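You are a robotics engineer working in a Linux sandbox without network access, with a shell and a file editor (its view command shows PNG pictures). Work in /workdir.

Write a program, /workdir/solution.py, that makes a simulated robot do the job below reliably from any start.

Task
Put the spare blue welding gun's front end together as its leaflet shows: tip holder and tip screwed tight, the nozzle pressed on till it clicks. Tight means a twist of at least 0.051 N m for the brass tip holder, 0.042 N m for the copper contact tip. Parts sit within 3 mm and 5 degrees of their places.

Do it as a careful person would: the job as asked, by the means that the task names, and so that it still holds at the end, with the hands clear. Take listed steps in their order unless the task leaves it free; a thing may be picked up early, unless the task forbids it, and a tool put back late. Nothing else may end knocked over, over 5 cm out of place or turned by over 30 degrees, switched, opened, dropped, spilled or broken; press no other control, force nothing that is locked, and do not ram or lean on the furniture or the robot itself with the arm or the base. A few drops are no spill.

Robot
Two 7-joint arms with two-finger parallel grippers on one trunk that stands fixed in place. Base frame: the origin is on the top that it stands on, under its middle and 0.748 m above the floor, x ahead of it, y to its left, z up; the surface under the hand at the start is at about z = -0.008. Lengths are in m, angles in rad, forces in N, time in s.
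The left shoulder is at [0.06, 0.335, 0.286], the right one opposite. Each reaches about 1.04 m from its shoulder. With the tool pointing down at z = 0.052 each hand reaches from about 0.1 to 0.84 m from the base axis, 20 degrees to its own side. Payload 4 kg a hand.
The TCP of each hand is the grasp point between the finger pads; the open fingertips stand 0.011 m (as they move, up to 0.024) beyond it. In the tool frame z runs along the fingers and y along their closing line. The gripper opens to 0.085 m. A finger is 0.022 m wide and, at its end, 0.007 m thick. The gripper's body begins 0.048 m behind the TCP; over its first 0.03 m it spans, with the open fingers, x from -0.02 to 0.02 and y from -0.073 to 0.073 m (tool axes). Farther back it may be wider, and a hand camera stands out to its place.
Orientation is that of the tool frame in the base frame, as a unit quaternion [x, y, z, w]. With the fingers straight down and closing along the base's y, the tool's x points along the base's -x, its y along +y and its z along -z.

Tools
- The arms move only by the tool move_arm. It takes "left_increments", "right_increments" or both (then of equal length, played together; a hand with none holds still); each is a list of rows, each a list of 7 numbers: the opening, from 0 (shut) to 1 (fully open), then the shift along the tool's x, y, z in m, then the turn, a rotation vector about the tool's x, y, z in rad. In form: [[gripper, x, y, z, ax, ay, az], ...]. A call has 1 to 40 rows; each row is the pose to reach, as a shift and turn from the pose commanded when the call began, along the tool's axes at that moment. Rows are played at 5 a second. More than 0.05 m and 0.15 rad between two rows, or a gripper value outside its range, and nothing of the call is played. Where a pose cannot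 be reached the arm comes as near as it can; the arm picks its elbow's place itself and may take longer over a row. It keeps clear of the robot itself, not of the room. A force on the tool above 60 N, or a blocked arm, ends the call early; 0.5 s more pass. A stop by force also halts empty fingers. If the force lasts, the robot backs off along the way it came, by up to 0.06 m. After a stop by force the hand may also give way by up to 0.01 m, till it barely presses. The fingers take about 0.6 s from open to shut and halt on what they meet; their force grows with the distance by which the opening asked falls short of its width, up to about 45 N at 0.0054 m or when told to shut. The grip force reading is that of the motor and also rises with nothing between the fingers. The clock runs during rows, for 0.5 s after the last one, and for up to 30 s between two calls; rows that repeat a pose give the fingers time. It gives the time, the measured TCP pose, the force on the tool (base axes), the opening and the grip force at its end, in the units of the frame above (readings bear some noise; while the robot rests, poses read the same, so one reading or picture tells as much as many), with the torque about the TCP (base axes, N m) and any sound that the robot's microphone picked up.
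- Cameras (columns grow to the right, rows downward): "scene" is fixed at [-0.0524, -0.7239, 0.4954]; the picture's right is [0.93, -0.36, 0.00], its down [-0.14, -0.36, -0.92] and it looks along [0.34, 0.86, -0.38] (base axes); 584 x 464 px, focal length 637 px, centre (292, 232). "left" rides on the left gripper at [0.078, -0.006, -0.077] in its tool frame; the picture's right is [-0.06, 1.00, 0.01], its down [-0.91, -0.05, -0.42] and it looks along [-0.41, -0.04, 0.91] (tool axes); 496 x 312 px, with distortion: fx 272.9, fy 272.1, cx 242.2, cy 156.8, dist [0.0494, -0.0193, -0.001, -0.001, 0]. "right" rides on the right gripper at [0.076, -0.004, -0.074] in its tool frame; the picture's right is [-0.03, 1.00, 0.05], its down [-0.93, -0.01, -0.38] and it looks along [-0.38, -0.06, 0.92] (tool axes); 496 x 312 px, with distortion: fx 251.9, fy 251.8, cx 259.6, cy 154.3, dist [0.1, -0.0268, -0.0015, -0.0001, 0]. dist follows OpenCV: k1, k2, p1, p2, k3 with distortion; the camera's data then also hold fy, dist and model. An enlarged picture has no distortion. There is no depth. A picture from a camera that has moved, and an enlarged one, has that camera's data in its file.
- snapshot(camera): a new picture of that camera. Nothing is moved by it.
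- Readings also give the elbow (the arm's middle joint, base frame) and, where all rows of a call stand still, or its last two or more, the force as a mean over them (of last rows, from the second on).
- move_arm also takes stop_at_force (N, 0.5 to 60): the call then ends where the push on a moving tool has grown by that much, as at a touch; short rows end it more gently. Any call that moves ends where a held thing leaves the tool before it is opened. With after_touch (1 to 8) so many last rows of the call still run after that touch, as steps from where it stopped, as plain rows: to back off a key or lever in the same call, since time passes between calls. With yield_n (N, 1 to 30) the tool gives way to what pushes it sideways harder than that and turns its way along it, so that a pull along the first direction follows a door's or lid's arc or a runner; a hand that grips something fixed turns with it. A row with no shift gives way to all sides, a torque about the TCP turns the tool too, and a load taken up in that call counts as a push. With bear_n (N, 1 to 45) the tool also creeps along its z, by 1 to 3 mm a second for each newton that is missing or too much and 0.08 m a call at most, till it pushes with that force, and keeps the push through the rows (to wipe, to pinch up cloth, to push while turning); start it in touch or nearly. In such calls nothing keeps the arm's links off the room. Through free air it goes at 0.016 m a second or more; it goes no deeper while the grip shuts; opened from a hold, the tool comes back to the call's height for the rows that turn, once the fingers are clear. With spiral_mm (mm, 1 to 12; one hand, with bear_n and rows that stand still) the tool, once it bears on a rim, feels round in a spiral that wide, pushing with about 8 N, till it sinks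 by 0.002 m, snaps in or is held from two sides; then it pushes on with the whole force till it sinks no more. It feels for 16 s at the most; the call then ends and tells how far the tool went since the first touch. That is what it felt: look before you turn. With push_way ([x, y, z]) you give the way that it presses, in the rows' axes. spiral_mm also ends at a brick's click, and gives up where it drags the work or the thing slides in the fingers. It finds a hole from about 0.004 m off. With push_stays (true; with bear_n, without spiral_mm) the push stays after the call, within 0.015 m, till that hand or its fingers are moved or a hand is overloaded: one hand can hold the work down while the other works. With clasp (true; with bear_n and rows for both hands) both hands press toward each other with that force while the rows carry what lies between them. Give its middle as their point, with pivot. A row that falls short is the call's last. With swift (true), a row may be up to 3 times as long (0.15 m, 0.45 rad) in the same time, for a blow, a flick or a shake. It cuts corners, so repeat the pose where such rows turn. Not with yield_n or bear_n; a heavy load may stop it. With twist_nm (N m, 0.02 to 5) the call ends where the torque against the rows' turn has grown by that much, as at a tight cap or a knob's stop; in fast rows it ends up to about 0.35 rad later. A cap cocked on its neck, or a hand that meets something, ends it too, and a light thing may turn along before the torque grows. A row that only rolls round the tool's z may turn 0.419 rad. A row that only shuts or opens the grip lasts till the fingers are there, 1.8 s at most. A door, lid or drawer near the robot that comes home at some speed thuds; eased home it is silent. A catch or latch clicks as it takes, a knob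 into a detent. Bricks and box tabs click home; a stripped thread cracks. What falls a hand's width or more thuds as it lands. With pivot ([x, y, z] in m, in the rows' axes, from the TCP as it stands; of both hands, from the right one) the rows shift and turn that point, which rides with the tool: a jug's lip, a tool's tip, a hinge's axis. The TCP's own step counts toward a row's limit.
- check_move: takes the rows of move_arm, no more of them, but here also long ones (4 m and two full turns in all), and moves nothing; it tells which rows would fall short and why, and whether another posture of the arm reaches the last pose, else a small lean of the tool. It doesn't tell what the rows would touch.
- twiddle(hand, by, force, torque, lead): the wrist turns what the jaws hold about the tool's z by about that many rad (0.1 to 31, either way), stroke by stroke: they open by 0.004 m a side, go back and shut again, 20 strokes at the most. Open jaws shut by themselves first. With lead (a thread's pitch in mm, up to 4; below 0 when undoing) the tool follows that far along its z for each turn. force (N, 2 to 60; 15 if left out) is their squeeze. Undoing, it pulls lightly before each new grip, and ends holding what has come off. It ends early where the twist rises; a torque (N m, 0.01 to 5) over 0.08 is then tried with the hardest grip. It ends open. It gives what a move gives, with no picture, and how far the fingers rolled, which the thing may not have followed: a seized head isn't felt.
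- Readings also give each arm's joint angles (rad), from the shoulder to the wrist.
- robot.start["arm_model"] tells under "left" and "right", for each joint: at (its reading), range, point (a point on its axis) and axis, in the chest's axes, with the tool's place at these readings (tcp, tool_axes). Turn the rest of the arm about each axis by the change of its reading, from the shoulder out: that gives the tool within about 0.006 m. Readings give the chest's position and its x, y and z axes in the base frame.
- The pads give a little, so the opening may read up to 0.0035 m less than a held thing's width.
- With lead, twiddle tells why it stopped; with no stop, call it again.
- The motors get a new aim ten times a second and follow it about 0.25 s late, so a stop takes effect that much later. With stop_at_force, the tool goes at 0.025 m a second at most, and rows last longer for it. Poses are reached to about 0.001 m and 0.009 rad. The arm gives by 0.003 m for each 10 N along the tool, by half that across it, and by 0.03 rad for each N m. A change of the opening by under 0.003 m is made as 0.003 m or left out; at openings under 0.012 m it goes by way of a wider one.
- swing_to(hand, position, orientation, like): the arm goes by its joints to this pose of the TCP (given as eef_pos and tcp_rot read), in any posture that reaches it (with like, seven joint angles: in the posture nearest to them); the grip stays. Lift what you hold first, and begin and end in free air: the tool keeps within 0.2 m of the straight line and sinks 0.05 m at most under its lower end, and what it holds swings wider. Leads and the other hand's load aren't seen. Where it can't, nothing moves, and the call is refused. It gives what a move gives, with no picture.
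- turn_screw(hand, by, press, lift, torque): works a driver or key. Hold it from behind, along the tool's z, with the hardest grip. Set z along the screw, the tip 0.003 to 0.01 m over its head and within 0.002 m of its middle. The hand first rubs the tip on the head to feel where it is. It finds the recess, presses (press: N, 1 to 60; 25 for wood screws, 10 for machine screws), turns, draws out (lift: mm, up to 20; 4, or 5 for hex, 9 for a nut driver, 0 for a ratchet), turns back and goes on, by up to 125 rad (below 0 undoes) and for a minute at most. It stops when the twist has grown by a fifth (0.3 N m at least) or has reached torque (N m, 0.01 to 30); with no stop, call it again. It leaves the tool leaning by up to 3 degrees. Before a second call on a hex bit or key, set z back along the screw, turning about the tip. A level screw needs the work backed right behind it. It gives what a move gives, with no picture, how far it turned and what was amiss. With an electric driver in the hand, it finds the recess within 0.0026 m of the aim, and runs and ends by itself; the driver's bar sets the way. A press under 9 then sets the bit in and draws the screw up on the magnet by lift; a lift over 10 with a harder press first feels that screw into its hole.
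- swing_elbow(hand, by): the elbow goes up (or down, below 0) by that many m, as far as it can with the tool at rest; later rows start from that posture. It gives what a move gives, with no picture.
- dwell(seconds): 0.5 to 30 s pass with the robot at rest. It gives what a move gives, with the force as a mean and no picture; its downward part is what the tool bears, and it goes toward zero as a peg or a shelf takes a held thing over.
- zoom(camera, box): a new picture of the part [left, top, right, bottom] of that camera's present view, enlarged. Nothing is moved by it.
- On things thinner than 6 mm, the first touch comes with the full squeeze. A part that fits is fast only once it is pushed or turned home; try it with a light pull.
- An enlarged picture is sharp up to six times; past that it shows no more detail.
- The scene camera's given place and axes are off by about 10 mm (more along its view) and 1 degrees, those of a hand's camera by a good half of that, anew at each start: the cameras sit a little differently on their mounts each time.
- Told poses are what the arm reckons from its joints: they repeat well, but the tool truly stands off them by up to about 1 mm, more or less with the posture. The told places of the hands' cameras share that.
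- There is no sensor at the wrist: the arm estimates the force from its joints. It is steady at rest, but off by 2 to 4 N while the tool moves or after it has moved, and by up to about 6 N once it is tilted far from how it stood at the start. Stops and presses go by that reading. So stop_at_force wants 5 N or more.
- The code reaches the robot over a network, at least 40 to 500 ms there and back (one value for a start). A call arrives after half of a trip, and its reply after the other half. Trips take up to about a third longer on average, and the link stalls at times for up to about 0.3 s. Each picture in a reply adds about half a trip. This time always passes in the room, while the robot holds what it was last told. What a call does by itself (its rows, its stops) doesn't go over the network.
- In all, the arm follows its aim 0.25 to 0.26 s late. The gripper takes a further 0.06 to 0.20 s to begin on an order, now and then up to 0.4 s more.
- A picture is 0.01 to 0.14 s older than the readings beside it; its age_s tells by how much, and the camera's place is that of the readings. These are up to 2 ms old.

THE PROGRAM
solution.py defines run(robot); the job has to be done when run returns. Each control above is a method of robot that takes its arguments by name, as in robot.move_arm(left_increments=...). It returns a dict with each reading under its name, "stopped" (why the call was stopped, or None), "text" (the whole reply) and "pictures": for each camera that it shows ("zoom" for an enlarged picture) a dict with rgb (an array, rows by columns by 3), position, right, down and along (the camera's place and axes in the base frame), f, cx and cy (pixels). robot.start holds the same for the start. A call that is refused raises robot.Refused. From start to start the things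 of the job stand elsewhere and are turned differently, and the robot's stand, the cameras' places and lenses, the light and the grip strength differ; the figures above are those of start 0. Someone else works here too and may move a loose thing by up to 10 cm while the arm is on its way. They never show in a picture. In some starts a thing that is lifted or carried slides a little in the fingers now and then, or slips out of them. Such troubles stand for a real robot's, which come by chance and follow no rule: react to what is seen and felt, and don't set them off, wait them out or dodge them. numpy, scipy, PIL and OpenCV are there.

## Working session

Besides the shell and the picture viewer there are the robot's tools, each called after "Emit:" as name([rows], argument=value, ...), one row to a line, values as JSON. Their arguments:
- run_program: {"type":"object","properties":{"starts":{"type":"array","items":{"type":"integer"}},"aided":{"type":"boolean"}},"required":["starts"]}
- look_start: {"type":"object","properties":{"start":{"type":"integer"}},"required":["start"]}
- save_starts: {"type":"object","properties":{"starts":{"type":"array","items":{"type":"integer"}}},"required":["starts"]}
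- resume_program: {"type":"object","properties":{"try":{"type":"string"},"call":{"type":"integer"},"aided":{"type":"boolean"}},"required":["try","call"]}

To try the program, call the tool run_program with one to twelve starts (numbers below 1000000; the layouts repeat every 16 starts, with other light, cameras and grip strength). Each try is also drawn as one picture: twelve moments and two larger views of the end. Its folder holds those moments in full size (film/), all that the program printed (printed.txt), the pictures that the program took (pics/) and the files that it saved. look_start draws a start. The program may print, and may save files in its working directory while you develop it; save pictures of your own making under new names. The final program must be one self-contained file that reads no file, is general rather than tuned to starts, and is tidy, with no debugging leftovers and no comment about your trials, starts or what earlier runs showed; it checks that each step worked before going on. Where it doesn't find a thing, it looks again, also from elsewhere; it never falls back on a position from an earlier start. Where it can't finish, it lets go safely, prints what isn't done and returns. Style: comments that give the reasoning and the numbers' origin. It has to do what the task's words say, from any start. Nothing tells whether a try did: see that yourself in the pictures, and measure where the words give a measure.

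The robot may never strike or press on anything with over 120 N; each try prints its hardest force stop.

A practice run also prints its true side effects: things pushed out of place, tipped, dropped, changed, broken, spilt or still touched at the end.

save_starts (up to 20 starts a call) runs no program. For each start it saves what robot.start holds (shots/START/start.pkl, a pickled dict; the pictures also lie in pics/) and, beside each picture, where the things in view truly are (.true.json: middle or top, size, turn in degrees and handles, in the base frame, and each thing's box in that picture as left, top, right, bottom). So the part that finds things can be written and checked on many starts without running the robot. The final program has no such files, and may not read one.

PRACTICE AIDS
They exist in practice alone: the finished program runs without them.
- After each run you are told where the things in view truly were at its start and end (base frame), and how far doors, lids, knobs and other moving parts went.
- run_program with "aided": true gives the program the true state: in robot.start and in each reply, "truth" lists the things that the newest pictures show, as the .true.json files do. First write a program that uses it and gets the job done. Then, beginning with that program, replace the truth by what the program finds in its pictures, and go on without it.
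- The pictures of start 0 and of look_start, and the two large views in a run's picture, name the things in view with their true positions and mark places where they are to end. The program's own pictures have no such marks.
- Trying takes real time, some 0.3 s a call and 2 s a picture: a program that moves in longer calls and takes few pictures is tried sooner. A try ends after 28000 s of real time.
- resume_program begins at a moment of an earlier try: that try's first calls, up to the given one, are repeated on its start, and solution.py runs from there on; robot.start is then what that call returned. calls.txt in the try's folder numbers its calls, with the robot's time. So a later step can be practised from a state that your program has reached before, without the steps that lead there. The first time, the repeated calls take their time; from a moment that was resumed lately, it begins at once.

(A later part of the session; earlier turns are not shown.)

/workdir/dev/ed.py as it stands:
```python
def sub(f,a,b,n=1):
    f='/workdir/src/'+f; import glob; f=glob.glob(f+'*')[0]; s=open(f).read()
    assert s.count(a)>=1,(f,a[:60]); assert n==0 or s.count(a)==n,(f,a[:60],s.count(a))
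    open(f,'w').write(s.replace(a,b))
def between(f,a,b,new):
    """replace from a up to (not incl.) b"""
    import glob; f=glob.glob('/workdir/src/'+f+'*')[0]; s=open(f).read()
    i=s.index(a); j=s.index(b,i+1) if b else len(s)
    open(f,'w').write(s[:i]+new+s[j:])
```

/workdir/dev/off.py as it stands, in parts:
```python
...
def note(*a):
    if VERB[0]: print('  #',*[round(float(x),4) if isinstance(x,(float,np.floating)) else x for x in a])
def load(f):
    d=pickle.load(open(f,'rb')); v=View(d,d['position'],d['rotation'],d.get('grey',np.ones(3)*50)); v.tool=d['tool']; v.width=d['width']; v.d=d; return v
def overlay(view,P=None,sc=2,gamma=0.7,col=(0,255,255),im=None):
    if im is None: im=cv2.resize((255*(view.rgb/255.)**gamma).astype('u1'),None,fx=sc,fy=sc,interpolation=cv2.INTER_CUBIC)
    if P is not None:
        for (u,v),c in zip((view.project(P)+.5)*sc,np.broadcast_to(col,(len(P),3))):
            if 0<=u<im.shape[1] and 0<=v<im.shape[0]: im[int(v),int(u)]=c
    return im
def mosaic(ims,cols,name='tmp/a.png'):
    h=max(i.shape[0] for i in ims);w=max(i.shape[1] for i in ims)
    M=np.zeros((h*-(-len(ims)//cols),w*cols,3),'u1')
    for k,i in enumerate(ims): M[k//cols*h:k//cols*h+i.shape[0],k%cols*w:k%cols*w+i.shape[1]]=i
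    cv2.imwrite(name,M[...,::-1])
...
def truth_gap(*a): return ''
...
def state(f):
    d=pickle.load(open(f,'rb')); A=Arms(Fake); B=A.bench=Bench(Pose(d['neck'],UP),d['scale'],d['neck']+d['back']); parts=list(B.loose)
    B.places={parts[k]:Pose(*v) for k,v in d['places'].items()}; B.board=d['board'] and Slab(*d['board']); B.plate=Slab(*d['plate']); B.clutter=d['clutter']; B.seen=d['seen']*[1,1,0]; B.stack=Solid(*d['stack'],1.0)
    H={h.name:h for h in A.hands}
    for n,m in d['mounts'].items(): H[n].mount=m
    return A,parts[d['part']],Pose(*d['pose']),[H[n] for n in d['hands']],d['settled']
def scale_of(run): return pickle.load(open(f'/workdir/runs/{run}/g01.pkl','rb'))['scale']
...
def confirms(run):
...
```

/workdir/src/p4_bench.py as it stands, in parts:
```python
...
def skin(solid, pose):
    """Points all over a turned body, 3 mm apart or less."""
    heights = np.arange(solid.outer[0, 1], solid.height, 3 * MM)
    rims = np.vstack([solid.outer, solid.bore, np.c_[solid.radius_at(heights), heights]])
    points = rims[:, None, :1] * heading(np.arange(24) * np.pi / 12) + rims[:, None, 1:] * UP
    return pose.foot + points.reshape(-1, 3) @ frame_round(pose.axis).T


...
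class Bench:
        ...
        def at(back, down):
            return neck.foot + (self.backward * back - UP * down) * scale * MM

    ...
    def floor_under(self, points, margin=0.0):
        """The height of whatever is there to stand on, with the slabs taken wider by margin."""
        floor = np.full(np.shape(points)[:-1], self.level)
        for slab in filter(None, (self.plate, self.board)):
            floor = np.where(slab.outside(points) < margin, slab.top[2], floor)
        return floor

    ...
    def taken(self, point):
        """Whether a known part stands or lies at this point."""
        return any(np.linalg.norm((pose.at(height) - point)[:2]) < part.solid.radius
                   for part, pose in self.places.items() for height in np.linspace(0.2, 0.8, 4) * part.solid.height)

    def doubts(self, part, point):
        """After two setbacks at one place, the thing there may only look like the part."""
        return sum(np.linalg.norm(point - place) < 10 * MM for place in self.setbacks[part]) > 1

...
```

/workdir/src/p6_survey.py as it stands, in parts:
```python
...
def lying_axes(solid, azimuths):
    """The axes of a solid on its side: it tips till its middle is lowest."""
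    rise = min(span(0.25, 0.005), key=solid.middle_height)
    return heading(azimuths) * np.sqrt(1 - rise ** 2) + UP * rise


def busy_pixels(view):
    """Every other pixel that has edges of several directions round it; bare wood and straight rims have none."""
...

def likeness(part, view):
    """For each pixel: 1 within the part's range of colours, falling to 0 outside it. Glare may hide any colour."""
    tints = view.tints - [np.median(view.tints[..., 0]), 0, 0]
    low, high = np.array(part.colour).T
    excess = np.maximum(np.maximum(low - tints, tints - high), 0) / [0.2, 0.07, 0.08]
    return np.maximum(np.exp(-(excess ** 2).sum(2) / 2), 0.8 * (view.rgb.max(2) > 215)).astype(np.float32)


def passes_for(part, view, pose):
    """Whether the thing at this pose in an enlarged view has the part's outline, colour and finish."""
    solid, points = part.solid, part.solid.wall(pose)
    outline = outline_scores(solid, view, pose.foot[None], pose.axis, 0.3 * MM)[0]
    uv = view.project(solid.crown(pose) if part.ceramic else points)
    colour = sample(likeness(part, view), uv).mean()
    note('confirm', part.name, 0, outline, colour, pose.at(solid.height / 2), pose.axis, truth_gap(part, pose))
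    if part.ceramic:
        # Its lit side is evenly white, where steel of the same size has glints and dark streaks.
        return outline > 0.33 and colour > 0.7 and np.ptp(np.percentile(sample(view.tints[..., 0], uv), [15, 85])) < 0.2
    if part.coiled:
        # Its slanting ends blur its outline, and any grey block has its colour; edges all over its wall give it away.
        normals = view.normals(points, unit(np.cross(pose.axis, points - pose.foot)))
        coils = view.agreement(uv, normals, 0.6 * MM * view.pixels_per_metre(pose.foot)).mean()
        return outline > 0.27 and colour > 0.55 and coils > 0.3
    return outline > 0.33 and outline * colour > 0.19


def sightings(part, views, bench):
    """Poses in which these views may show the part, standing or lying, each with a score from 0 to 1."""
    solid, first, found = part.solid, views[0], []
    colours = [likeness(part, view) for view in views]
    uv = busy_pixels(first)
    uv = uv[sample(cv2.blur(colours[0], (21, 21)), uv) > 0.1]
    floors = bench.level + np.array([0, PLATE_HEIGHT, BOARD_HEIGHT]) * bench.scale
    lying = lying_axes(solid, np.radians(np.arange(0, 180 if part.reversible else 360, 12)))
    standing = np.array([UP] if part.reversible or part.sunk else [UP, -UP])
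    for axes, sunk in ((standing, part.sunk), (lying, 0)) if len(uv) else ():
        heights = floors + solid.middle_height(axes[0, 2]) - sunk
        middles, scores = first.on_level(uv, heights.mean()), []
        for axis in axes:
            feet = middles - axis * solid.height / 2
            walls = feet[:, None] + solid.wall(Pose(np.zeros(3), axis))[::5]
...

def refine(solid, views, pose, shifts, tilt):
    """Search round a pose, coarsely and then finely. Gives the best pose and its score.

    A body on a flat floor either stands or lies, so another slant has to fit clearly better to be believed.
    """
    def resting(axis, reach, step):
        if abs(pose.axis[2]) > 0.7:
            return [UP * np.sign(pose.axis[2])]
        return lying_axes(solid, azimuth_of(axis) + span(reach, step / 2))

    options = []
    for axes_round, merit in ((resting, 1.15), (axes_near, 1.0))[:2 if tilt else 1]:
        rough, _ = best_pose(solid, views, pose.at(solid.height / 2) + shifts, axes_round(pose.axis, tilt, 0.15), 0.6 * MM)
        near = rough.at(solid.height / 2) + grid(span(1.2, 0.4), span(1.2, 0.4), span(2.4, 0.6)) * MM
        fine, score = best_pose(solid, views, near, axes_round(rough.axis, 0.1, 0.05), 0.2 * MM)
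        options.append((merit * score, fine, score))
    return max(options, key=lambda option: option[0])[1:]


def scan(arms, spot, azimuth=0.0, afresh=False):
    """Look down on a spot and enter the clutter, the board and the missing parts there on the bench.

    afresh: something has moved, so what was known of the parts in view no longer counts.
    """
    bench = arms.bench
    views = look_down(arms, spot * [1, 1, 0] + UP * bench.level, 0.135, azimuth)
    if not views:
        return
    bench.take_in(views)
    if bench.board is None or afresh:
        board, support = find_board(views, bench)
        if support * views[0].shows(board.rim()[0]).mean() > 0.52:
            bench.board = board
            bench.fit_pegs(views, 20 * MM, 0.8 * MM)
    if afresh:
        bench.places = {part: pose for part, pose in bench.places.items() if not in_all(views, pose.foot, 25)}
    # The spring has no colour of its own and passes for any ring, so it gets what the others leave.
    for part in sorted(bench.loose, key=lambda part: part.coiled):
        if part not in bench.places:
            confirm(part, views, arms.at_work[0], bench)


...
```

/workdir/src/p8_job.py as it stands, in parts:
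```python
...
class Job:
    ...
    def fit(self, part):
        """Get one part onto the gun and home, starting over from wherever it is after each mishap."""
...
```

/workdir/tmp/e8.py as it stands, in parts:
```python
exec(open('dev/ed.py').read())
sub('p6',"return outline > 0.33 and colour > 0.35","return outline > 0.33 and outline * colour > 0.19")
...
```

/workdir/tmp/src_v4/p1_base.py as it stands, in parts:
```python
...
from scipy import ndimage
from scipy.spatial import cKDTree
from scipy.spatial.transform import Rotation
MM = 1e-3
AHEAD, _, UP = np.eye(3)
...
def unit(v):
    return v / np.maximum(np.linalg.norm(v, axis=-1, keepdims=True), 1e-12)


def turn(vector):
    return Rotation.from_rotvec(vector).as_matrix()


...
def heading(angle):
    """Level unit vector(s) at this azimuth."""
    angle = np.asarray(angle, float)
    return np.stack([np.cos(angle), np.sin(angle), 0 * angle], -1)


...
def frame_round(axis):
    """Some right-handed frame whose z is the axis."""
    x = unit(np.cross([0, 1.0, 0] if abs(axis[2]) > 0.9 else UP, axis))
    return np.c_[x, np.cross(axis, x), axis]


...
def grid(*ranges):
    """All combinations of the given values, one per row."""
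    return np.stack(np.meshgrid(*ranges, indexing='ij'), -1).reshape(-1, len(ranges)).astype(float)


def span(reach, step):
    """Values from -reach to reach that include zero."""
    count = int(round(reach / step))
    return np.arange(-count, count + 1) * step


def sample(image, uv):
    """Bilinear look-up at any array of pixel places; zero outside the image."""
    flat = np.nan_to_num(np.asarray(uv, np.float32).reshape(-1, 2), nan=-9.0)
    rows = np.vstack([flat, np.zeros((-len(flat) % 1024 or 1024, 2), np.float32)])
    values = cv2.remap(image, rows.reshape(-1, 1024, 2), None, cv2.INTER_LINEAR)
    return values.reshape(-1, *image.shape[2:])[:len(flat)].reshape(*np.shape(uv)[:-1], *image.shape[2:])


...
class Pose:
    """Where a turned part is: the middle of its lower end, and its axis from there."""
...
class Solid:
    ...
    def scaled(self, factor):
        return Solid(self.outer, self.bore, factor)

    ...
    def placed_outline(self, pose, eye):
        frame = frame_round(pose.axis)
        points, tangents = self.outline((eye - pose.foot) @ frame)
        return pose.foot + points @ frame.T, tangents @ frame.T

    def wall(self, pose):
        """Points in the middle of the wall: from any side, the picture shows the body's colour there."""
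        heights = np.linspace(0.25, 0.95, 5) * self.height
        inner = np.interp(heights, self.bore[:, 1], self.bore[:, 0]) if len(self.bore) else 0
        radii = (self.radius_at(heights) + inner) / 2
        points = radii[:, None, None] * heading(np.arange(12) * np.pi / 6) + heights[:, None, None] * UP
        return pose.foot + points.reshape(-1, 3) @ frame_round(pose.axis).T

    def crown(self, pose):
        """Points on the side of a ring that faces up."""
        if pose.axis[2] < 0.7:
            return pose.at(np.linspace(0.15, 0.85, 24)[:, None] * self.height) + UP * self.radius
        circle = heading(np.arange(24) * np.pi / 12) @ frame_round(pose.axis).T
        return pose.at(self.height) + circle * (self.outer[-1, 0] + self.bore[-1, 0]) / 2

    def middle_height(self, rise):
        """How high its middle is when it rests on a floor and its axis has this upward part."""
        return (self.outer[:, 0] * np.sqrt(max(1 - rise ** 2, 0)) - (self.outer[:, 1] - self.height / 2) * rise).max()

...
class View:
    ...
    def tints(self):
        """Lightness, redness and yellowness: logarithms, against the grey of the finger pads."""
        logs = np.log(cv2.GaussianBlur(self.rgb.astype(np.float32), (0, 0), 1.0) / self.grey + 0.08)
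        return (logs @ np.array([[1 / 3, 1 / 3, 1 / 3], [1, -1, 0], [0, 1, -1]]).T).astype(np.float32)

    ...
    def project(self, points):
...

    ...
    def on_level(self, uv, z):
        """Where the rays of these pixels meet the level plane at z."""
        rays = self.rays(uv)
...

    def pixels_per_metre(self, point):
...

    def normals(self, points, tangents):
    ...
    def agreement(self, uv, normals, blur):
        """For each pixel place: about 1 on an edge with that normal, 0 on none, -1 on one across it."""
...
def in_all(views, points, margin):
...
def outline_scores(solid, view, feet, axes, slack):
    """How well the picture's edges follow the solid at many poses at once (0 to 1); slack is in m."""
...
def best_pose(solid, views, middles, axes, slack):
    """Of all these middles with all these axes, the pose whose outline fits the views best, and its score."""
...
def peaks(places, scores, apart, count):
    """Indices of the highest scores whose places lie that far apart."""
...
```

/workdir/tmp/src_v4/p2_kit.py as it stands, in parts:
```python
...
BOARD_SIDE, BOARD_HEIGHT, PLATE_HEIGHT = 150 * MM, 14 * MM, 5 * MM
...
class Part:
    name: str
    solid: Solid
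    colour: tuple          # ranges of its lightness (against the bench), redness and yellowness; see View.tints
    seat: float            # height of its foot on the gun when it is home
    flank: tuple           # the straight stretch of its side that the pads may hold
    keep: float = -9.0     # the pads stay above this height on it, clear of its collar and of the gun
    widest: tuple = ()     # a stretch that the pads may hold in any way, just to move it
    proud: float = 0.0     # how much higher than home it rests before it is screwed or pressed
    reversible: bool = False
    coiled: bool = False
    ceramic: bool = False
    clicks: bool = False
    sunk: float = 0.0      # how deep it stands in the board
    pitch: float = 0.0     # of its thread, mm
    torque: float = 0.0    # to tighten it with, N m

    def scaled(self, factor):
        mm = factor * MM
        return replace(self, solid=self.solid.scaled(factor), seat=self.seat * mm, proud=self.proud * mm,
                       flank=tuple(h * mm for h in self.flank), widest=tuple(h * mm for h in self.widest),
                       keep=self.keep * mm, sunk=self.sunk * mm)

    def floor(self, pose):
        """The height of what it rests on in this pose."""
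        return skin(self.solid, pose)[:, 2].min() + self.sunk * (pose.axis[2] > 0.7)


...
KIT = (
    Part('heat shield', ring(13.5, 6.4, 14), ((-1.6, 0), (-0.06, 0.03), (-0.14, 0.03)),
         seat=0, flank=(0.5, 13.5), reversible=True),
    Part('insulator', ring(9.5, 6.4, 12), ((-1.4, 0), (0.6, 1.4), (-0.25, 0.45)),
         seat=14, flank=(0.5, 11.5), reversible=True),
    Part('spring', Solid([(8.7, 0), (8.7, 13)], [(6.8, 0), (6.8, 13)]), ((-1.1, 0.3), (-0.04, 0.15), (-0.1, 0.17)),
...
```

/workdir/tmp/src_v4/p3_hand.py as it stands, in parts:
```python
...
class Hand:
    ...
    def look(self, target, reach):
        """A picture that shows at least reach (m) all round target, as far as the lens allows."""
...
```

View /workdir/tmp/a.png

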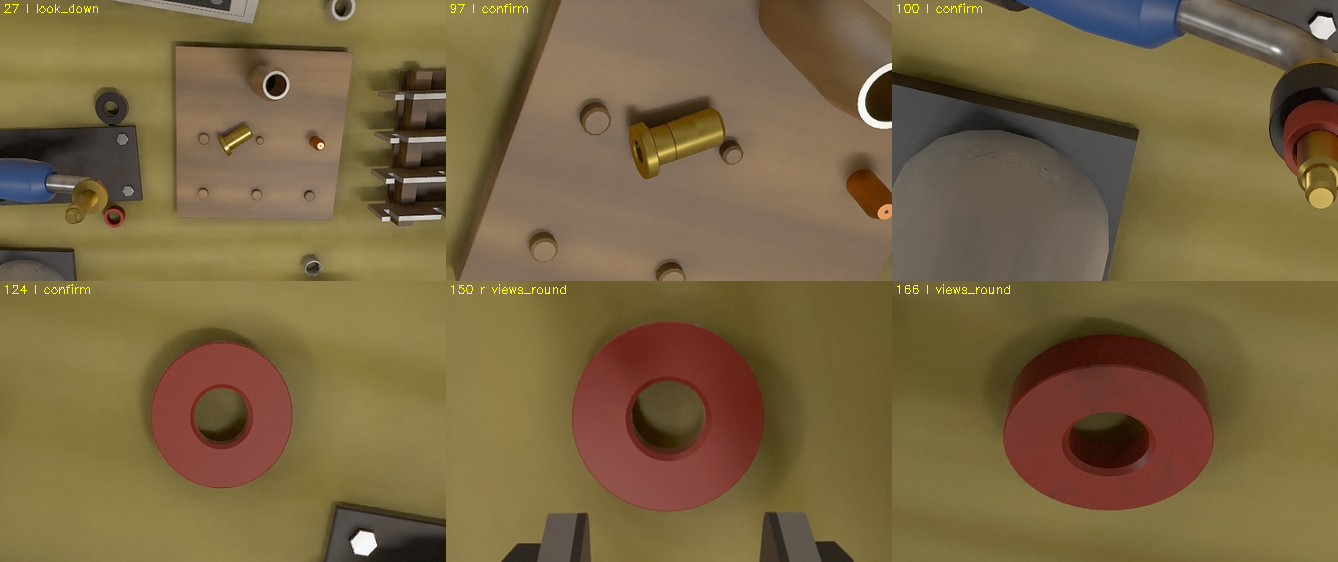

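```bash
cd /workdir && cat > tmp/t48.py <<'EOF'
exec(open('dev/off.py').read())
import os
# colour statistics of true parts in confirm views
R={}
for run in sorted(os.listdir('runs')):
    if run[:3]<'024' or not os.path.exists(f'runs/{run}/g01.pkl'): continue
    k=scale_of(run); parts={p.name:p.scaled(k) for p in KIT}
    for name,n,nums,mid,ax,gap in confirms(run):
        if not 0<=gap<5: continue
        v=load(f'runs/{run}/v{n:03d}.pkl'); s=parts[name].solid; p=Pose(mid-ax*s.height/2,ax)
        uv=v.project(s.crown(p) if name=='diffuser' else s.wall(p)); t=sample(v.tints,uv)-[np.median(v.tints[...,0]),0,0]
        R.setdefault(name,{})[run[-2:]+str(round(ax[2]))]=np.percentile(t,[20,50,80],axis=0)
for name,d in R.items():
    a=np.array(list(d.values())); print(name,len(a),[p.colour for p in KIT if p.name==name][0])
    for c in range(3): print('   lo',np.sort(a[:,0,c])[[0,1,2,len(a)//2]].round(2),'med',np.sort(a[:,1,c])[[0,1,len(a)//2,-2,-1]].round(2),'hi',np.sort(a[:,2,c])[[len(a)//2,-3,-2,-1]].round(2))
print(R['tip holder']['690'])
EOF
python3 tmp/t48.py
```

```text
heat shield 25 ((-1.6, 0), (-0.06, 0.03), (-0.14, 0.03))
   lo [-1.53 -1.43 -1.4  -0.93] med [-1.35 -1.15 -0.68 -0.18 -0.15] hi [-0.62 -0.23 -0.12 -0.08]
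   lo [-0.07 -0.06 -0.05 -0.04] med [-0.06 -0.04 -0.03  0.02  0.05] hi [-0.    0.1   0.11  0.2 ]
   lo [-0.16 -0.13 -0.13 -0.1 ] med [-0.15 -0.12 -0.08 -0.03  0.  ] hi [-0.06  0.08  0.16  0.3 ]
insulator 26 ((-1.4, 0), (0.6, 1.4), (-0.25, 0.45))
   lo [-1.68 -1.65 -1.52 -0.99] med [-0.94 -0.88 -0.46 -0.26 -0.25] hi [-0.33 -0.19 -0.11 -0.11]
   lo [0.36 0.78 0.82 0.94] med [0.84 0.88 0.99 1.08 1.11] hi [1.08 1.22 1.27 1.27]
   lo [-0.15 -0.15 -0.09  0.11] med [-0.13 -0.12  0.16  0.32  0.47] hi [0.26 0.47 0.5  0.67]
tip holder 26 ((-1, 0.8), (0, 0.3), (0.42, 1.1))
   lo [-1.19 -1.17 -1.06 -0.89] med [-0.71 -0.57 -0.29  0.13  0.23] hi [0.79 1.04 1.08 1.11]
   lo [-0.04 -0.04 -0.04  0.1 ] med [0.14 0.14 0.22 0.29 0.3 ] hi [0.32 0.37 0.38 0.38]
   lo [-0.07 -0.03 -0.01  0.4 ] med [0.57 0.58 0.76 1.08 1.13] hi [1.04 1.53 1.69 1.69]
contact tip 27 ((-1.5, 0.4), (0.42, 1.1), (0.38, 1.8))
   lo [-1.46 -1.42 -1.42 -1.14] med [-1.37 -1.3  -0.96  0.02  0.54] hi [0.86 1.06 1.08 1.1 ]
   lo [-0.03 -0.02 -0.01  0.32] med [0.42 0.45 0.77 0.91 0.92] hi [0.84 0.96 1.   1.03]
   lo [-0.04 -0.03 -0.03  0.28] med [0.27 0.4  0.91 1.65 1.74] hi [1.1  1.85 1.88 1.97]
nozzle 25 ((-1.4, 1.2), (-0.06, 0.3), (-0.12, 0.45))
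   lo [-0.62 -0.61 -0.6  -0.52] med [-0.44 -0.41 -0.31 -0.16 -0.14] hi [0.67 0.85 0.89 0.91]
   lo [-0.05 -0.04 -0.03  0.01] med [0.13 0.18 0.22 0.3  0.32] hi [0.28 0.35 0.35 0.37]
   lo [-0.11 -0.07 -0.06 -0.02] med [0.19 0.23 0.34 0.42 0.43] hi [0.43 0.53 0.57 0.57]
spring 26 ((-1.1, 0.3), (-0.04, 0.15), (-0.1, 0.17))
   lo [-0.57 -0.57 -0.54 -0.38] med [-0.45 -0.35 -0.18  0.03  0.11] hi [0.14 0.47 0.59 0.68]
   lo [-0.07 -0.05 -0.04 -0.02] med [-0.04 -0.03  0.01  0.04  0.09] hi [0.08 0.12 0.13 0.18]
   lo [-0.12 -0.08 -0.08 -0.05] med [-0.05 -0.05 -0.02  0.04  0.08] hi [0.07 0.15 0.16 0.19]
diffuser 25 ((0.05, 1.2), (-0.04, 0.06), (-0.07, 0.1))
   lo [0.38 0.5  0.5  0.66] med [0.41 0.5  0.67 0.84 0.97] hi [0.7  0.85 0.85 0.98]
   lo [-0.04 -0.04 -0.03 -0.01] med [-0.04 -0.04 -0.01  0.01  0.01] hi [-0.    0.01  0.01  0.01]
   lo [-0.1  -0.08 -0.06 -0.03] med [-0.1  -0.07 -0.03  0.    0.01] hi [-0.03 -0.    0.    0.01]
[[-1.0339  0.1881  0.9773]
 [-0.5129  0.2109  1.0766]
 [-0.3264  0.3763  1.6945]]
```

```bash
cd /workdir && cat > tmp/e9.py <<'EOF'
exec(open('dev/ed.py').read())
sub('p2',"((-1, 0.8), (0, 0.3), (0.42, 1.1))","((-1.2, 1.1), (0, 0.38), (0.42, 1.8))")
sub('p2',"((-1.5, 0.4), (0.42, 1.1), (0.38, 1.8))","((-1.5, 0.6), (0.42, 1.1), (0.3, 2))")
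sub('p2',"((-1.4, 1.2), (-0.06, 0.3), (-0.12, 0.45))","((-1.4, 1.2), (-0.06, 0.38), (-0.12, 0.7))")
sub('p2',"((-1.4, 0), (0.6, 1.4), (-0.25, 0.45))","((-1.6, 0), (0.65, 1.4), (-0.25, 0.55))")
sub('p2',"((-1.6, 0), (-0.06, 0.03), (-0.14, 0.03))","((-1.6, 0), (-0.07, 0.05), (-0.16, 0.05))")
sub('p2',"((0.05, 1.2), (-0.04, 0.06), (-0.07, 0.1))","((0.2, 1.2), (-0.05, 0.05), (-0.1, 0.07))")
EOF
python3 tmp/e9.py; cat > tmp/t49.py <<'EOF'
exec(open('dev/off.py').read())
import os
R={}
for run in sorted(os.listdir('runs')):
    if run[:3]<'024' or not os.path.exists(f'runs/{run}/g01.pkl'): continue
    k=scale_of(run); parts={p.name:p.scaled(k) for p in KIT}; B=state(f'runs/{run}/g01.pkl')[0].bench
    for name,n,nums,mid,ax,gap in confirms(run):
        if gap<0 or nums[1]<.25: continue
        v=load(f'runs/{run}/v{n:03d}.pkl'); P=parts[name]; s=P.solid; p=Pose(mid-ax*s.height/2,ax)
        if not passes_for(P,v,p) and gap>5: continue
        Q,T=s.placed_outline(p,v.position); uv=v.project(Q); a=v.agreement(uv,v.normals(Q,T),.3*MM*v.pixels_per_metre(mid))
        d=np.linalg.norm(Q-v.position,axis=1); hull=cv2.convexHull(uv.astype('f4')); r=np.array([cv2.pointPolygonTest(hull,tuple(map(float,x)),True) for x in uv])/v.pixels_per_metre(mid)
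        near=d<np.percentile(d,40); inner=r>1.5*MM
        R.setdefault((name,gap<5),[]).append((run[2]+'_'+run[-2:]+':%d'%n,nums[1],a[near].mean(),a[inner].mean(),a[~inner].mean(),(P.floor(p)-B.floor_under(mid))*1e3,passes_for(P,v,p)))
for k in sorted(R):
    a=np.array([x[1:] for x in R[k]],float); print(k,len(a),'passed',int(a[:,5].sum()))
    if k[1]:
        for c,nm in enumerate(['out','near','inner','outer']): print('    ',nm,np.sort(a[:,c])[:4].round(2),end='')
        print(' floor',np.sort(a[:,4])[[0,1,-2,-1]].round(1))
    else:
        for x in R[k][::max(1,len(a)//10)]: print('    ',x[0],np.round(x[1:6],2))
EOF
python3 tmp/t49.py
```

```text
('contact tip', np.True_) 116 passed 116
     out [0.37 0.43 0.46 0.46]     near [0.1  0.19 0.2  0.23]     inner [0.   0.07 0.08 0.08]     outer [0.48 0.55 0.56 0.57] floor [-2.5 -2.4 14.4 15. ]
('diffuser', np.False_) 10 passed 10
     4_49:27 [0.75 0.84  nan 0.68 4.16]
     4_58:27 [0.69 0.59 0.57 0.65 3.5 ]
     4_62:64 [0.74 0.63 0.64 0.8  0.73]
     5_59:31 [0.71 0.75 0.74 0.72 4.16]
     5_59:180 [0.66 0.82 0.76 0.68 5.96]
     5_59:231 [0.65 0.81 0.78 0.66 4.76]
     5_59:305 [0.69 0.77 0.76 0.72 5.16]
     5_59:341 [0.65 0.81 0.76 0.69 5.86]
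     6_48:221 [0.76 0.74 0.71 0.8  4.31]
     8_78:33 [0.7  0.62 0.68 0.82 1.8 ]
('diffuser', np.True_) 84 passed 84
     out [0.59 0.6  0.6  0.61]     near [0.59 0.66 0.68 0.68]     inner [0.63 0.64 0.65 0.65]     outer [0.54 0.55 0.61 0.62] floor [-2.5 -2.   4.3  4.9]
('heat shield', np.True_) 42 passed 42
     out [0.47 0.53 0.54 0.54]     near [0.61 0.61 0.62 0.62]     inner [0.47 0.52 0.53 0.53]     outer [0.55 0.62 0.62 0.64] floor [-3.  -2.4  2.4  2.4]
('insulator', np.False_) 4 passed 4
     5_53:207 [ 0.43  0.74  0.56  0.53 -3.26]
     5_53:212 [0.78 0.77 0.7  0.86 6.95]
     5_53:244 [0.74 0.78 0.7  0.84 5.65]
     7_53:224 [ 0.43  0.52  0.09  0.77 -0.65]
('insulator', np.True_) 64 passed 64
     out [0.53 0.56 0.57 0.61]     near [0.57 0.6  0.62 0.66]     inner [0.51 0.64 0.65 0.66]     outer [0.52 0.59 0.6  0.6 ] floor [-4.2 -2.8  2.6  4.3]
('nozzle', np.False_) 8 passed 8
     4_56:424 [ 0.34  0.11  0.05  0.42 -6.02]
     4_56:574 [0.35 0.23 0.92 0.3  4.88]
     4_63:275 [ 0.36  0.13  0.07  0.19 -0.  ]
     4_63:289 [ 0.35 -0.02 -0.14  0.43 -3.2 ]
     4_63:302 [0.37 0.13 0.31 0.34 0.7 ]
     4_63:365 [ 0.35  0.02  0.    0.38 -1.4 ]
     4_63:428 [ 0.36  0.04 -0.17  0.44  1.2 ]
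     5_59:103 [ 0.35 -0.03 -0.17  0.46 14.57]
('nozzle', np.True_) 112 passed 112
     out [0.37 0.37 0.38 0.38]     near [0.69 0.69 0.69 0.7 ]     inner [0.46 0.46 0.47 0.47]     outer [0.49 0.51 0.57 0.57] floor [-2.6 -1.2 15.6 16.3]
('spring', np.False_) 11 passed 11
     5_48:121 [ 0.5   0.4   0.4   0.52 11.26]
     5_48:177 [ 0.51  0.41  0.4   0.55 13.76]
     5_53:214 [0.45 0.5  0.42 0.55 4.94]
     5_53:363 [0.5  0.57 0.47 0.54 3.94]
     5_59:193 [ 0.29  0.67   nan  0.45 -6.5 ]
     5_59:265 [0.37 0.26 0.16 0.52 0.57]
     5_59:315 [0.35 0.29 0.29 0.42 6.23]
     5_59:361 [0.44 0.56 0.4  0.54 7.77]
     7_53:217 [0.49 0.59 0.51 0.55 0.74]
     8_65:34 [0.53 0.61 0.48 0.58 4.81]
     8_72:38 [0.47 0.59 0.47 0.47 4.42]
('spring', np.True_) 71 passed 71
     out [0.37 0.38 0.38 0.41]     near [0.42 0.49 0.49 0.5 ]     inner [0.36 0.36 0.37 0.37]     outer [0.39 0.47 0.49 0.49] floor [-4.2 -4.   4.2 15.6]
('tip holder', np.False_) 23 passed 23
     5_52:169 [ 0.35  0.49  0.44  0.31 -9.84]
     5_52:320 [ 0.39  0.46  0.46  0.33 -5.73]
     6_48:178 [ 0.47  0.18  0.13  0.77 20.2 ]
     6_48:194 [0.53 0.25 0.22 0.77 6.88]
     6_48:269 [ 0.5   0.19  0.16  0.82 20.06]
     6_48:285 [ 0.53  0.22  0.17  0.83 10.65]
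     8_69:124 [0.46 0.15 0.11 0.82 5.07]
     8_69:163 [  0.46   0.48   0.29   0.7  -10.43]
     8_69:182 [  0.47   0.45   0.11   0.8  -10.53]
     8_69:267 [  0.42   0.42   0.08   0.77 -10.43]
     8_69:283 [  0.48   0.39   0.1    0.8  -10.33]
     8_69:299 [  0.41   0.43   0.16   0.69 -10.33]
('tip holder', np.True_) 105 passed 103
     out [0.28 0.3  0.39 0.39]     near [0.1  0.18 0.19 0.27]     inner [0.3  0.33 0.35 0.37]     outer [0.21 0.22 0.35 0.37] floor [-6.4 -4.3  4.5 13.8]/workdir/tmp/t49.py:14: RuntimeWarning: Mean of empty slice.
  R.setdefault((name,gap<5),[]).append((run[2]+'_'+run[-2:]+':%d'%n,nums[1],a[near].mean(),a[inner].mean(),a[~inner].mean(),(P.floor(p)-B.floor_under(mid))*1e3,passes_for(P,v,p)))
numpy/_core/_methods.py:144: RuntimeWarning: invalid value encountered in scalar divide
  ret = ret.dtype.type(ret / rcount)
```

```bash
cd /workdir && cat > tmp/t50.py <<'EOF'
exec(open('dev/off.py').read())
import os
runs={r[-2:]:r for r in sorted(os.listdir('runs')) if r[:3]>='024' and os.path.exists(f'runs/{r}/g01.pkl')}
out=[]
for run in list(runs.values())[int(sys.argv[1])::2]:
    B=state(f'runs/{run}/g01.pkl')[0].bench
    ns=[int(m) for m in re.findall(r'look_down<scan v(\d+)',open(f'runs/{run}/log.txt').read())][:12]
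    for i in range(0,len(ns),4):
        V=[load(f'runs/{run}/v{n:03d}.pkl') for n in ns[i:i+4]][::-1]
        for P in B.loose:
            t=V[0].d['truth'].get(P.name.split()[-1])
            if not t or not in_all(V,np.array(t['centre']),10): continue
            S=[]
            for sc,p in sightings(P,V,B):
                m=p.at(P.solid.height/2)
                if all(np.linalg.norm(m-x[1])>.008 for x in S): S.append((sc,m,p.axis,np.linalg.norm((m-t['centre'])*[1,1,.5])<.006))
            out.append((run,ns[i+3],P.name,t['tilt'],S))
pickle.dump(out,open(f'tmp/s{sys.argv[1]}.pkl','wb'))
EOF
cat > tmp/t51.py <<'EOF'
import pickle,numpy as np
D=pickle.load(open('tmp/s0.pkl','rb'))+pickle.load(open('tmp/s1.pkl','rb')); R={}
for run,n,name,tilt,S in D:
    r=next((k for k,s in enumerate(S) if s[3]),99); R.setdefault(name,[]).append((r,round(S[r][0],2) if r<99 else 0,round(S[0][0],2),run[2]+'_'+run[-2:],n,tilt))
for k,l in R.items(): print(k,len(l),'ranks',np.bincount([min(x[0],5) for x in l]),'scores',sorted(x[1] for x in l)[:6],[x for x in l if x[0]>2 or x[1]<.15])
EOF
export OMP_NUM_THREADS=1 OPENBLAS_NUM_THREADS=1; (timeout 560 python3 tmp/t50.py 0 & timeout 560 python3 tmp/t50.py 1; wait); python3 tmp/t51.py
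```

```text
heat shield 35 ranks [35] scores [0.26, 0.29, 0.32, 0.42, 0.51, 0.56] []
spring 40 ranks [38  2] scores [0.25, 0.26, 0.26, 0.27, 0.27, 0.27] []
tip holder 28 ranks [26  0  0  0  0  2] scores [0, 0.08, 0.16, 0.2, 0.2, 0.21] [(11, 0.08, 0.19, '8_76', 27, 0), (99, 0, 0.12, '7_52', 42, 97)]
diffuser 38 ranks [38] scores [0.2, 0.21, 0.21, 0.22, 0.22, 0.23] []
contact tip 27 ranks [27] scores [0.25, 0.3, 0.31, 0.32, 0.32, 0.32] []
nozzle 42 ranks [36  4  1  0  1] scores [0.18, 0.18, 0.2, 0.21, 0.21, 0.22] [(4, 0.21, 0.32, '6_61', 45, 0)]
insulator 39 ranks [39] scores [0.32, 0.41, 0.45, 0.5, 0.51, 0.53] []
```

```bash
cd /workdir && cat > tmp/t52.py <<'EOF'
exec(open('dev/off.py').read())
D=pickle.load(open('tmp/s0.pkl','rb'))+pickle.load(open('tmp/s1.pkl','rb')); ims=[]
L=[(next((s[0] for s in S if s[3]),0),run,n,S) for run,n,name,tilt,S in D if name==sys.argv[1]]; L.sort(key=lambda x:x[0])
for sc,run,n,S in L[:8]:
    v=load(f'runs/{run}/v{n:03d}.pkl'); P=[p.scaled(scale_of(run)) for p in KIT if p.name==sys.argv[1]][0]; t=v.d['truth'][P.name.split()[-1]]
    c=v.project(np.array(t['centre'])); uv=(c+grid(span(25,.25),span(25,.25))[:,::-1]).reshape(201,201,2)
    im=np.vstack([(255*(sample(v.rgb,uv)/255.)**.7).astype('u1'),np.dstack([(255*sample(likeness(P,v),uv)).astype('u1')]*3)]); s=next((s for s in S if s[3]),None)
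    if s:
        p=Pose(s[1]-s[2]*P.solid.height/2,s[2])
        for q in (v.project(P.solid.placed_outline(p,v.position)[0])-c)*4+100: im[int(q[1])%201+201,int(q[0])%201]=(255,0,0)
        print(run,n,round(sc,2),[(round(float(outline_scores(P.solid,w,p.foot[None],p.axis,.4*MM)[0]),2),round(float(sample(likeness(P,w),w.project(P.solid.wall(p))).mean()),2)) for w in [load(f'runs/{run}/v{k:03d}.pkl') for k in range(n,n-4,-1)]],p.axis.round(1))
    ims.append(im)
mosaic(ims,8)
EOF
python3 tmp/t52.py "tip holder"
```

```text
028_start76 27 0.08 [(0.2, 0.82), (0.0, 0.34), (0.18, 0.68), (0.12, 0.81)] [-0.8 -0.6 -0.1]
027_start59 27 0.16 [(0.21, 0.98), (0.33, 1.0), (0.18, 0.9), (0.04, 0.62)] [-0.8  0.6 -0.1]
026_start60 27 0.2 [(0.19, 0.96), (0.21, 0.97), (0.38, 0.89), (0.07, 0.86)] [0. 0. 1.]
028_start72 48 0.2 [(0.32, 0.63), (0.3, 0.58), (0.32, 0.54), (0.31, 0.78)] [0. 0. 1.]
026_start56 45 0.21 [(0.29, 0.77), (0.3, 0.8), (0.32, 0.73), (0.23, 0.7)] [0. 0. 1.]
027_start58 27 0.22 [(0.33, 0.49), (0.32, 0.95), (0.37, 0.81), (0.2, 0.61)] [0. 0. 1.]
027_start48 27 0.22 [(0.22, 1.0), (0.23, 1.0), (0.15, 0.94), (0.3, 1.0)] [-0.8  0.5 -0.1]
```

View /workdir/tmp/a.png

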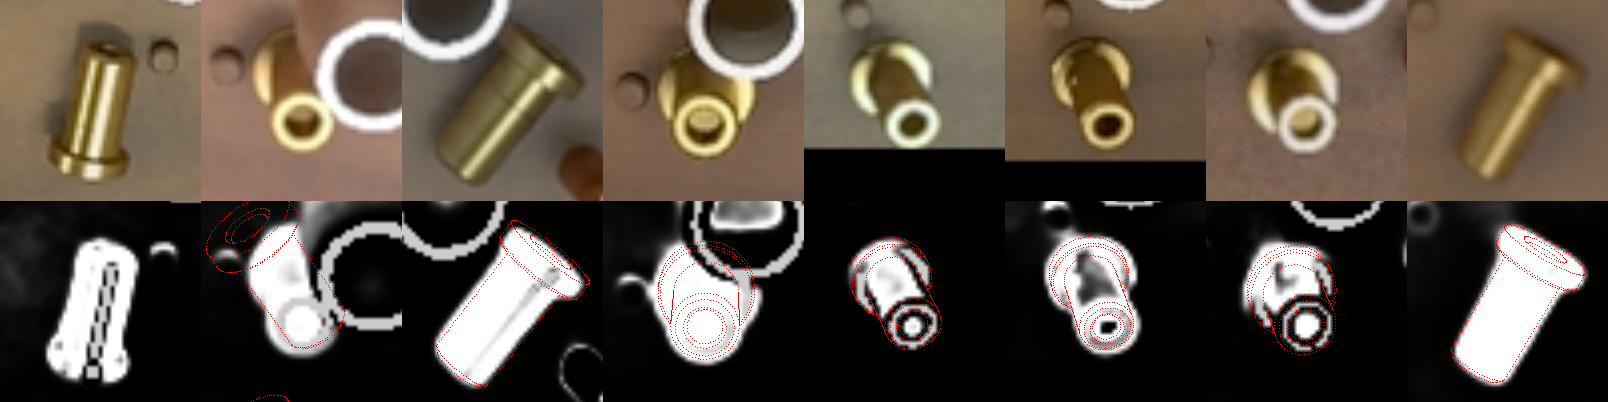

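```bash
cd /workdir && sed 's/-\[np.median(v.tints\[...,0\]),0,0\]//; s/for c in range(3)/for c in range(1)/; $d' tmp/t48.py > tmp/t48b.py && python3 tmp/t48b.py
```

```text
heat shield 25 ((-1.6, 0), (-0.07, 0.05), (-0.16, 0.05))
   lo [-0.97 -0.94 -0.83 -0.36] med [-0.84 -0.77 -0.06  0.5   0.67] hi [0.02 0.43 0.53 0.74]
insulator 26 ((-1.6, 0), (0.65, 1.4), (-0.25, 0.55))
   lo [-1.05 -1.04 -1.02 -0.41] med [-0.29 -0.26  0.07  0.29  0.3 ] hi [0.19 0.39 0.41 0.45]
tip holder 26 ((-1.2, 1.1), (0, 0.38), (0.42, 1.8))
   lo [-0.67 -0.65 -0.64 -0.38] med [-0.09 -0.01  0.19  0.71  0.83] hi [1.31 1.57 1.61 1.63]
contact tip 27 ((-1.5, 0.6), (0.42, 1.1), (0.3, 2))
   lo [-1.05 -0.95 -0.94 -0.69] med [-0.95 -0.81 -0.45  0.57  0.98] hi [1.33 1.52 1.53 1.63]
nozzle 25 ((-1.4, 1.2), (-0.06, 0.38), (-0.12, 0.7))
   lo [-0.28 -0.26 -0.24 -0.07] med [-0.06 -0.04  0.13  0.33  0.34] hi [1.07 1.33 1.36 1.42]
spring 26 ((-1.1, 0.3), (-0.04, 0.15), (-0.1, 0.17))
   lo [-0.25 -0.04 -0.02  0.21] med [0.06 0.08 0.39 0.52 0.53] hi [0.68 0.96 1.02 1.19]
diffuser 25 ((0.2, 1.2), (-0.05, 0.05), (-0.1, 0.07))
   lo [0.93 0.99 1.02 1.17] med [0.94 1.   1.2  1.49 1.61] hi [1.2  1.31 1.5  1.61]
```

```bash
cd /workdir && cat > tmp/e10.py <<'EOF'
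exec(open('dev/ed.py').read())
sub('p2',"((-1.2, 1.1), (0, 0.38)","((-0.8, 1.7), (0, 0.38)")
sub('p2',"((-1.5, 0.6), (0.42","((-1.1, 1.2), (0.42")
sub('p2',"((-1.4, 1.2), (-0.06, 0.38)","((-0.9, 1.8), (-0.06, 0.38)")
sub('p2',"((-1.6, 0), (0.65","((-1.2, 0.6), (0.65")
sub('p2',"((-1.6, 0), (-0.07","((-1.3, 0.6), (-0.07")
sub('p2',"((0.2, 1.2), (-0.05","((0.7, 2), (-0.05")
sub('p2',"((-1.1, 0.3), (-0.04","((-0.5, 0.9), (-0.04")
sub('p2',"its lightness (against the bench), redness","its lightness, redness")
between('p6',"def likeness","def refine",'''def likeness(part, view):
    """Two maps: how well each pixel's colour suits the part (0 to 1), and how much it counts. Glare tells nothing."""
    low, high = np.array(part.colour).T
    excess = np.maximum(np.maximum(low - view.tints, view.tints - high), 0) / [0.2, 0.07, 0.08]
    suits = np.exp(-(excess ** 2).sum(2) / 2)
    glare = (view.rgb.max(2) > 215) | (view.tints[..., 0] > 1.1)
    return np.dstack([suits, np.maximum(suits, ~glare)]).astype(np.float32)


def colour_share(colours, uv):
    """The share of these pixel places (the last axis but one) that have the colour, by the maps of likeness."""
    suits, counts = np.moveaxis(sample(colours, uv).mean(-2), -1, 0)
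    return suits / np.maximum(counts, 0.5)


def stands_out(solid, view, colours, pose):
    """The share of the part's colour on a solid at this pose, and by how much that is more than just beside it."""
    uv = view.project(skin(solid, pose))
    outward = heading(np.arange(24) * np.pi / 12)[:, :2]
    beside = uv[(uv @ outward.T).argmax(0)] + outward * 3 * MM * view.pixels_per_metre(pose.foot)
    share = colour_share(colours, view.project(solid.wall(pose)))
    return share, max(share - colour_share(colours, beside), 0)


def inner_edges(solid, view, pose):
    """How well the rims that lie inside the solid's silhouette are seen; 1 where there are hardly any."""
    points, tangents = solid.placed_outline(pose, view.position)
    uv, pixels = view.project(points), view.pixels_per_metre(pose.foot)
    sides = ConvexHull(uv).equations
    inner = (uv @ sides[:, :2].T + sides[:, 2]).max(1) < -1.5 * MM * pixels
    seen = view.agreement(uv, view.normals(points, tangents), 0.3 * MM * pixels)
    return seen[inner].mean() if inner.mean() > 0.2 else 1.0


def passes_for(part, view, pose):
    """Whether the thing at this pose in an enlarged view has the part's outline, colour and finish."""
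    solid, points = part.solid, part.solid.wall(pose)
    outline = outline_scores(solid, view, pose.foot[None], pose.axis, 0.3 * MM)[0]
    uv = view.project(solid.crown(pose) if part.ceramic else points)
    colour = colour_share(likeness(part, view), uv)
    note('confirm', part.name, 0, outline, colour, inner_edges(solid, view, pose), pose.at(solid.height / 2), pose.axis, truth_gap(part, pose))
    # Any disc or hole of the right size has a tube's silhouette, but not its bore.
    if len(solid.bore) and inner_edges(solid, view, pose) < 0.25:
        return False
    if part.ceramic:
        # Its lit side is evenly white, where steel of the same size has glints and dark streaks.
        return outline > 0.33 and colour > 0.7 and np.ptp(np.percentile(sample(view.tints[..., 0], uv), [15, 85])) < 0.2
    if part.coiled:
        # Its slanting ends blur its outline, and any grey block has its colour; edges all over its wall give it away.
        normals = view.normals(points, unit(np.cross(pose.axis, points - pose.foot)))
        coils = view.agreement(uv, normals, 0.6 * MM * view.pixels_per_metre(pose.foot)).mean()
        return outline > 0.27 and colour > 0.55 and coils > 0.3
    return outline > 0.33 and colour > 0.45


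def sightings(part, views, bench):
    """Poses in which these views may show the part, standing or lying, each with a score, the best first."""
    solid, first, found = part.solid, views[0], []
    colours = [likeness(part, view) for view in views]
    uv = busy_pixels(first)
    uv = uv[sample(cv2.blur(colours[0][..., 0], (21, 21)), uv) > 0.1]
    floors = bench.level + np.array([0, PLATE_HEIGHT, BOARD_HEIGHT]) * bench.scale
    lying = lying_axes(solid, np.radians(np.arange(0, 180 if part.reversible else 360, 12)))
    standing = np.array([UP] if part.reversible or part.sunk else [UP, -UP])
    for axes, sunk in ((standing, part.sunk), (lying, 0)) if len(uv) else ():
        heights = floors + solid.middle_height(axes[0, 2]) - sunk
        middles, scores = first.on_level(uv, heights.mean()), []
        for axis in axes:
            feet = middles - axis * solid.height / 2
            walls = first.project(feet[:, None] + solid.wall(Pose(np.zeros(3), axis))[::5])
            scores.append((outline_scores(solid, first, feet, axis, 0.9 * MM) + 0.1) * colour_share(colours[0], walls))
        scores = np.array(scores)
        # One view can't tell on which floor a thing is, nor a flat ring from a tall one; all four can.
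        for index in peaks(middles, scores.max(0), 6 * MM, 12):
            near = np.vstack([first.on_level(uv[index] + grid(span(3, 0.75), span(3, 0.75)), z) for z in heights])
            turned = axes if axes is standing else turn(UP * span(0.14, 0.07)[:, None]) @ axes[scores[:, index].argmax()]
            pose, score = best_pose(solid, views, near, turned, 0.4 * MM)
            share, contrast = np.mean([stands_out(solid, *seen, pose) for seen in zip(views, colours)], 0)
            found.append(((score + 0.2 * contrast) * share, pose))
    return sorted(found, key=lambda sighting: -sighting[0])


''')
sub('p1',"import cKDTree","import ConvexHull, cKDTree")
between('p6',"    if afresh:\n        bench.places",None,'''    hand = arms.at_work[0]
    for part, pose in list(bench.places.items()):
        if afresh and in_all(views, pose.foot, 25):
            del bench.places[part]
            confirm(part, [pose], views, hand, bench)
    # The spring has no colour of its own and passes for any ring, so it gets what the others leave.
    for part in sorted(bench.loose, key=lambda part: part.coiled):
        poses = [] if part in bench.places else [pose for score, pose in sightings(part, views, bench) if score > 0.13]
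        middles = np.reshape([pose.at(part.solid.height / 2) for pose in poses], (-1, 3))
        ranks = [-np.inf if bench.taken(middle) or bench.doubts(part, middle) else -k for k, middle in enumerate(middles)]
        for index in peaks(middles, ranks, 10 * MM, 4):
            there = np.flatnonzero(np.linalg.norm((middles - middles[index])[:, :2], axis=1) < 10 * MM)
            if confirm(part, [poses[k] for k in there[:3]], views, hand, bench):
                break


def confirm(part, poses, views, hand, bench):
    """Enlarge a place where a part may be in one of these poses, and enter it if it bears the closer look."""
    solid = part.solid
    middle = poses[0].at(solid.height / 2)
    close = hand.look(middle, 30 * MM + solid.height / 3)
    shifts = grid(span(2, 1), span(2, 1), span(6, 2)) * MM @ frame_round(unit(middle - close.position)).T
    pose, _ = max((refine(solid, [close, close, *views[1:]], pose, shifts, 0.45) for pose in poses), key=lambda fit: fit[1])
    if passes_for(part, close, pose) and part.floor(pose) > bench.level - 7 * MM:
        bench.places[part] = pose
    return part in bench.places
''')
EOF
python3 tmp/e10.py; export OMP_NUM_THREADS=1 OPENBLAS_NUM_THREADS=1; (timeout 560 python3 tmp/t50.py 0 & timeout 560 python3 tmp/t50.py 1; wait); python3 tmp/t51.py
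```

```text
heat shield 35 ranks [35] scores [np.float32(0.34), np.float32(0.35), np.float32(0.47), np.float32(0.56), np.float32(0.66), np.float32(0.68)] []
spring 40 ranks [36  4] scores [np.float32(0.27), np.float32(0.28), np.float32(0.29), np.float32(0.29), np.float64(0.29), np.float32(0.31)] []
tip holder 28 ranks [26  0  0  0  0  2] scores [0, np.float64(0.14), np.float32(0.3), np.float32(0.33), np.float32(0.33), np.float32(0.36)] [(9, np.float64(0.14), np.float32(0.29), '8_76', 27, 0), (99, 0, np.float32(0.25), '7_52', 42, 97)]
diffuser 38 ranks [38] scores [np.float32(0.19), np.float32(0.25), np.float32(0.25), np.float32(0.26), np.float32(0.29), np.float32(0.29)] []
contact tip 27 ranks [27] scores [np.float32(0.41), np.float32(0.46), np.float32(0.47), np.float32(0.48), np.float32(0.49), np.float32(0.5)] []
nozzle 42 ranks [40  1  1] scores [np.float64(0.23), np.float32(0.23), np.float32(0.26), np.float64(0.26), np.float64(0.26), np.float64(0.26)] []
insulator 39 ranks [39] scores [np.float32(0.44), np.float32(0.56), np.float32(0.62), np.float32(0.68), np.float32(0.69), np.float32(0.69)] []
```

```bash
cd /workdir && sed -i 's/round(S\[r\]\[0\],2)/round(float(S[r][0]),2)/; s/round(S\[0\]\[0\],2)/round(float(S[0][0]),2)/' tmp/t51.py; python3 -W ignore tmp/t49.py | grep -v "  out " | head -50; python3 - <<'EOF'
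exec(open('/workdir/dev/off.py').read())
ims=[]
for run,n in(('027_start52',42),('028_start76',27)):
  for k in range(n,n-4,-1):
    v=load(f'runs/{run}/v{k:03d}.pkl'); ims.append(overlay(v,sc=.75))
mosaic(ims,4)
EOF
```

```text
('contact tip', np.True_) 116 passed 116
('diffuser', np.False_) 10 passed 10
     4_49:27 [0.75 0.84  nan 0.68 4.16]
     4_58:27 [0.69 0.59 0.57 0.65 3.5 ]
     4_62:64 [0.74 0.63 0.64 0.8  0.73]
     5_59:31 [0.71 0.75 0.74 0.72 4.16]
     5_59:180 [0.66 0.82 0.76 0.68 5.96]
     5_59:231 [0.65 0.81 0.78 0.66 4.76]
     5_59:305 [0.69 0.77 0.76 0.72 5.16]
     5_59:341 [0.65 0.81 0.76 0.69 5.86]
     6_48:221 [0.76 0.74 0.71 0.8  4.31]
     8_78:33 [0.7  0.62 0.68 0.82 1.8 ]
('diffuser', np.True_) 84 passed 84
('heat shield', np.True_) 42 passed 42
('insulator', np.False_) 3 passed 3
     5_53:207 [ 0.43  0.74  0.56  0.53 -3.26]
     5_53:212 [0.78 0.77 0.7  0.86 6.95]
     5_53:244 [0.74 0.78 0.7  0.84 5.65]
('insulator', np.True_) 64 passed 64
('nozzle', np.False_) 8 passed 8
     4_56:424 [ 0.34  0.11  0.05  0.42 -6.02]
     4_56:574 [0.35 0.23 0.92 0.3  4.88]
     4_63:275 [ 0.36  0.13  0.07  0.19 -0.  ]
     4_63:289 [ 0.35 -0.02 -0.14  0.43 -3.2 ]
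     4_63:302 [0.37 0.13 0.31 0.34 0.7 ]
     4_63:365 [ 0.35  0.02  0.    0.38 -1.4 ]
     4_63:428 [ 0.36  0.04 -0.17  0.44  1.2 ]
     5_59:103 [ 0.35 -0.03 -0.17  0.46 14.57]
('nozzle', np.True_) 112 passed 112
('spring', np.False_) 21 passed 21
     5_48:46 [ 0.69  0.65  0.84  0.58 17.93]
     5_48:81 [ 0.53  0.46  0.71  0.4  13.36]
     5_48:100 [ 0.5   0.41  0.44  0.51 11.86]
     5_48:121 [ 0.5   0.4   0.4   0.52 11.26]
     5_48:143 [ 0.5   0.38  0.43  0.51 14.36]
     5_48:164 [ 0.57  0.54  0.78  0.45 18.26]
     5_48:186 [ 0.51  0.4   0.45  0.51 14.56]
     5_53:363 [0.5  0.57 0.47 0.54 3.94]
     5_59:315 [0.35 0.29 0.29 0.42 6.23]
     7_53:217 [0.49 0.59 0.51 0.55 0.74]
     8_72:38 [0.47 0.59 0.47 0.47 4.42]
('spring', np.True_) 71 passed 71
('tip holder', np.False_) 4 passed 4
     5_52:169 [ 0.35  0.49  0.44  0.31 -9.84]
     5_52:226 [ 0.39  0.52  0.4   0.43 -2.57]
     5_52:320 [ 0.39  0.46  0.46  0.33 -5.73]
     8_69:163 [  0.46   0.48   0.29   0.7  -10.43]
('tip holder', np.True_) 105 passed 103
```

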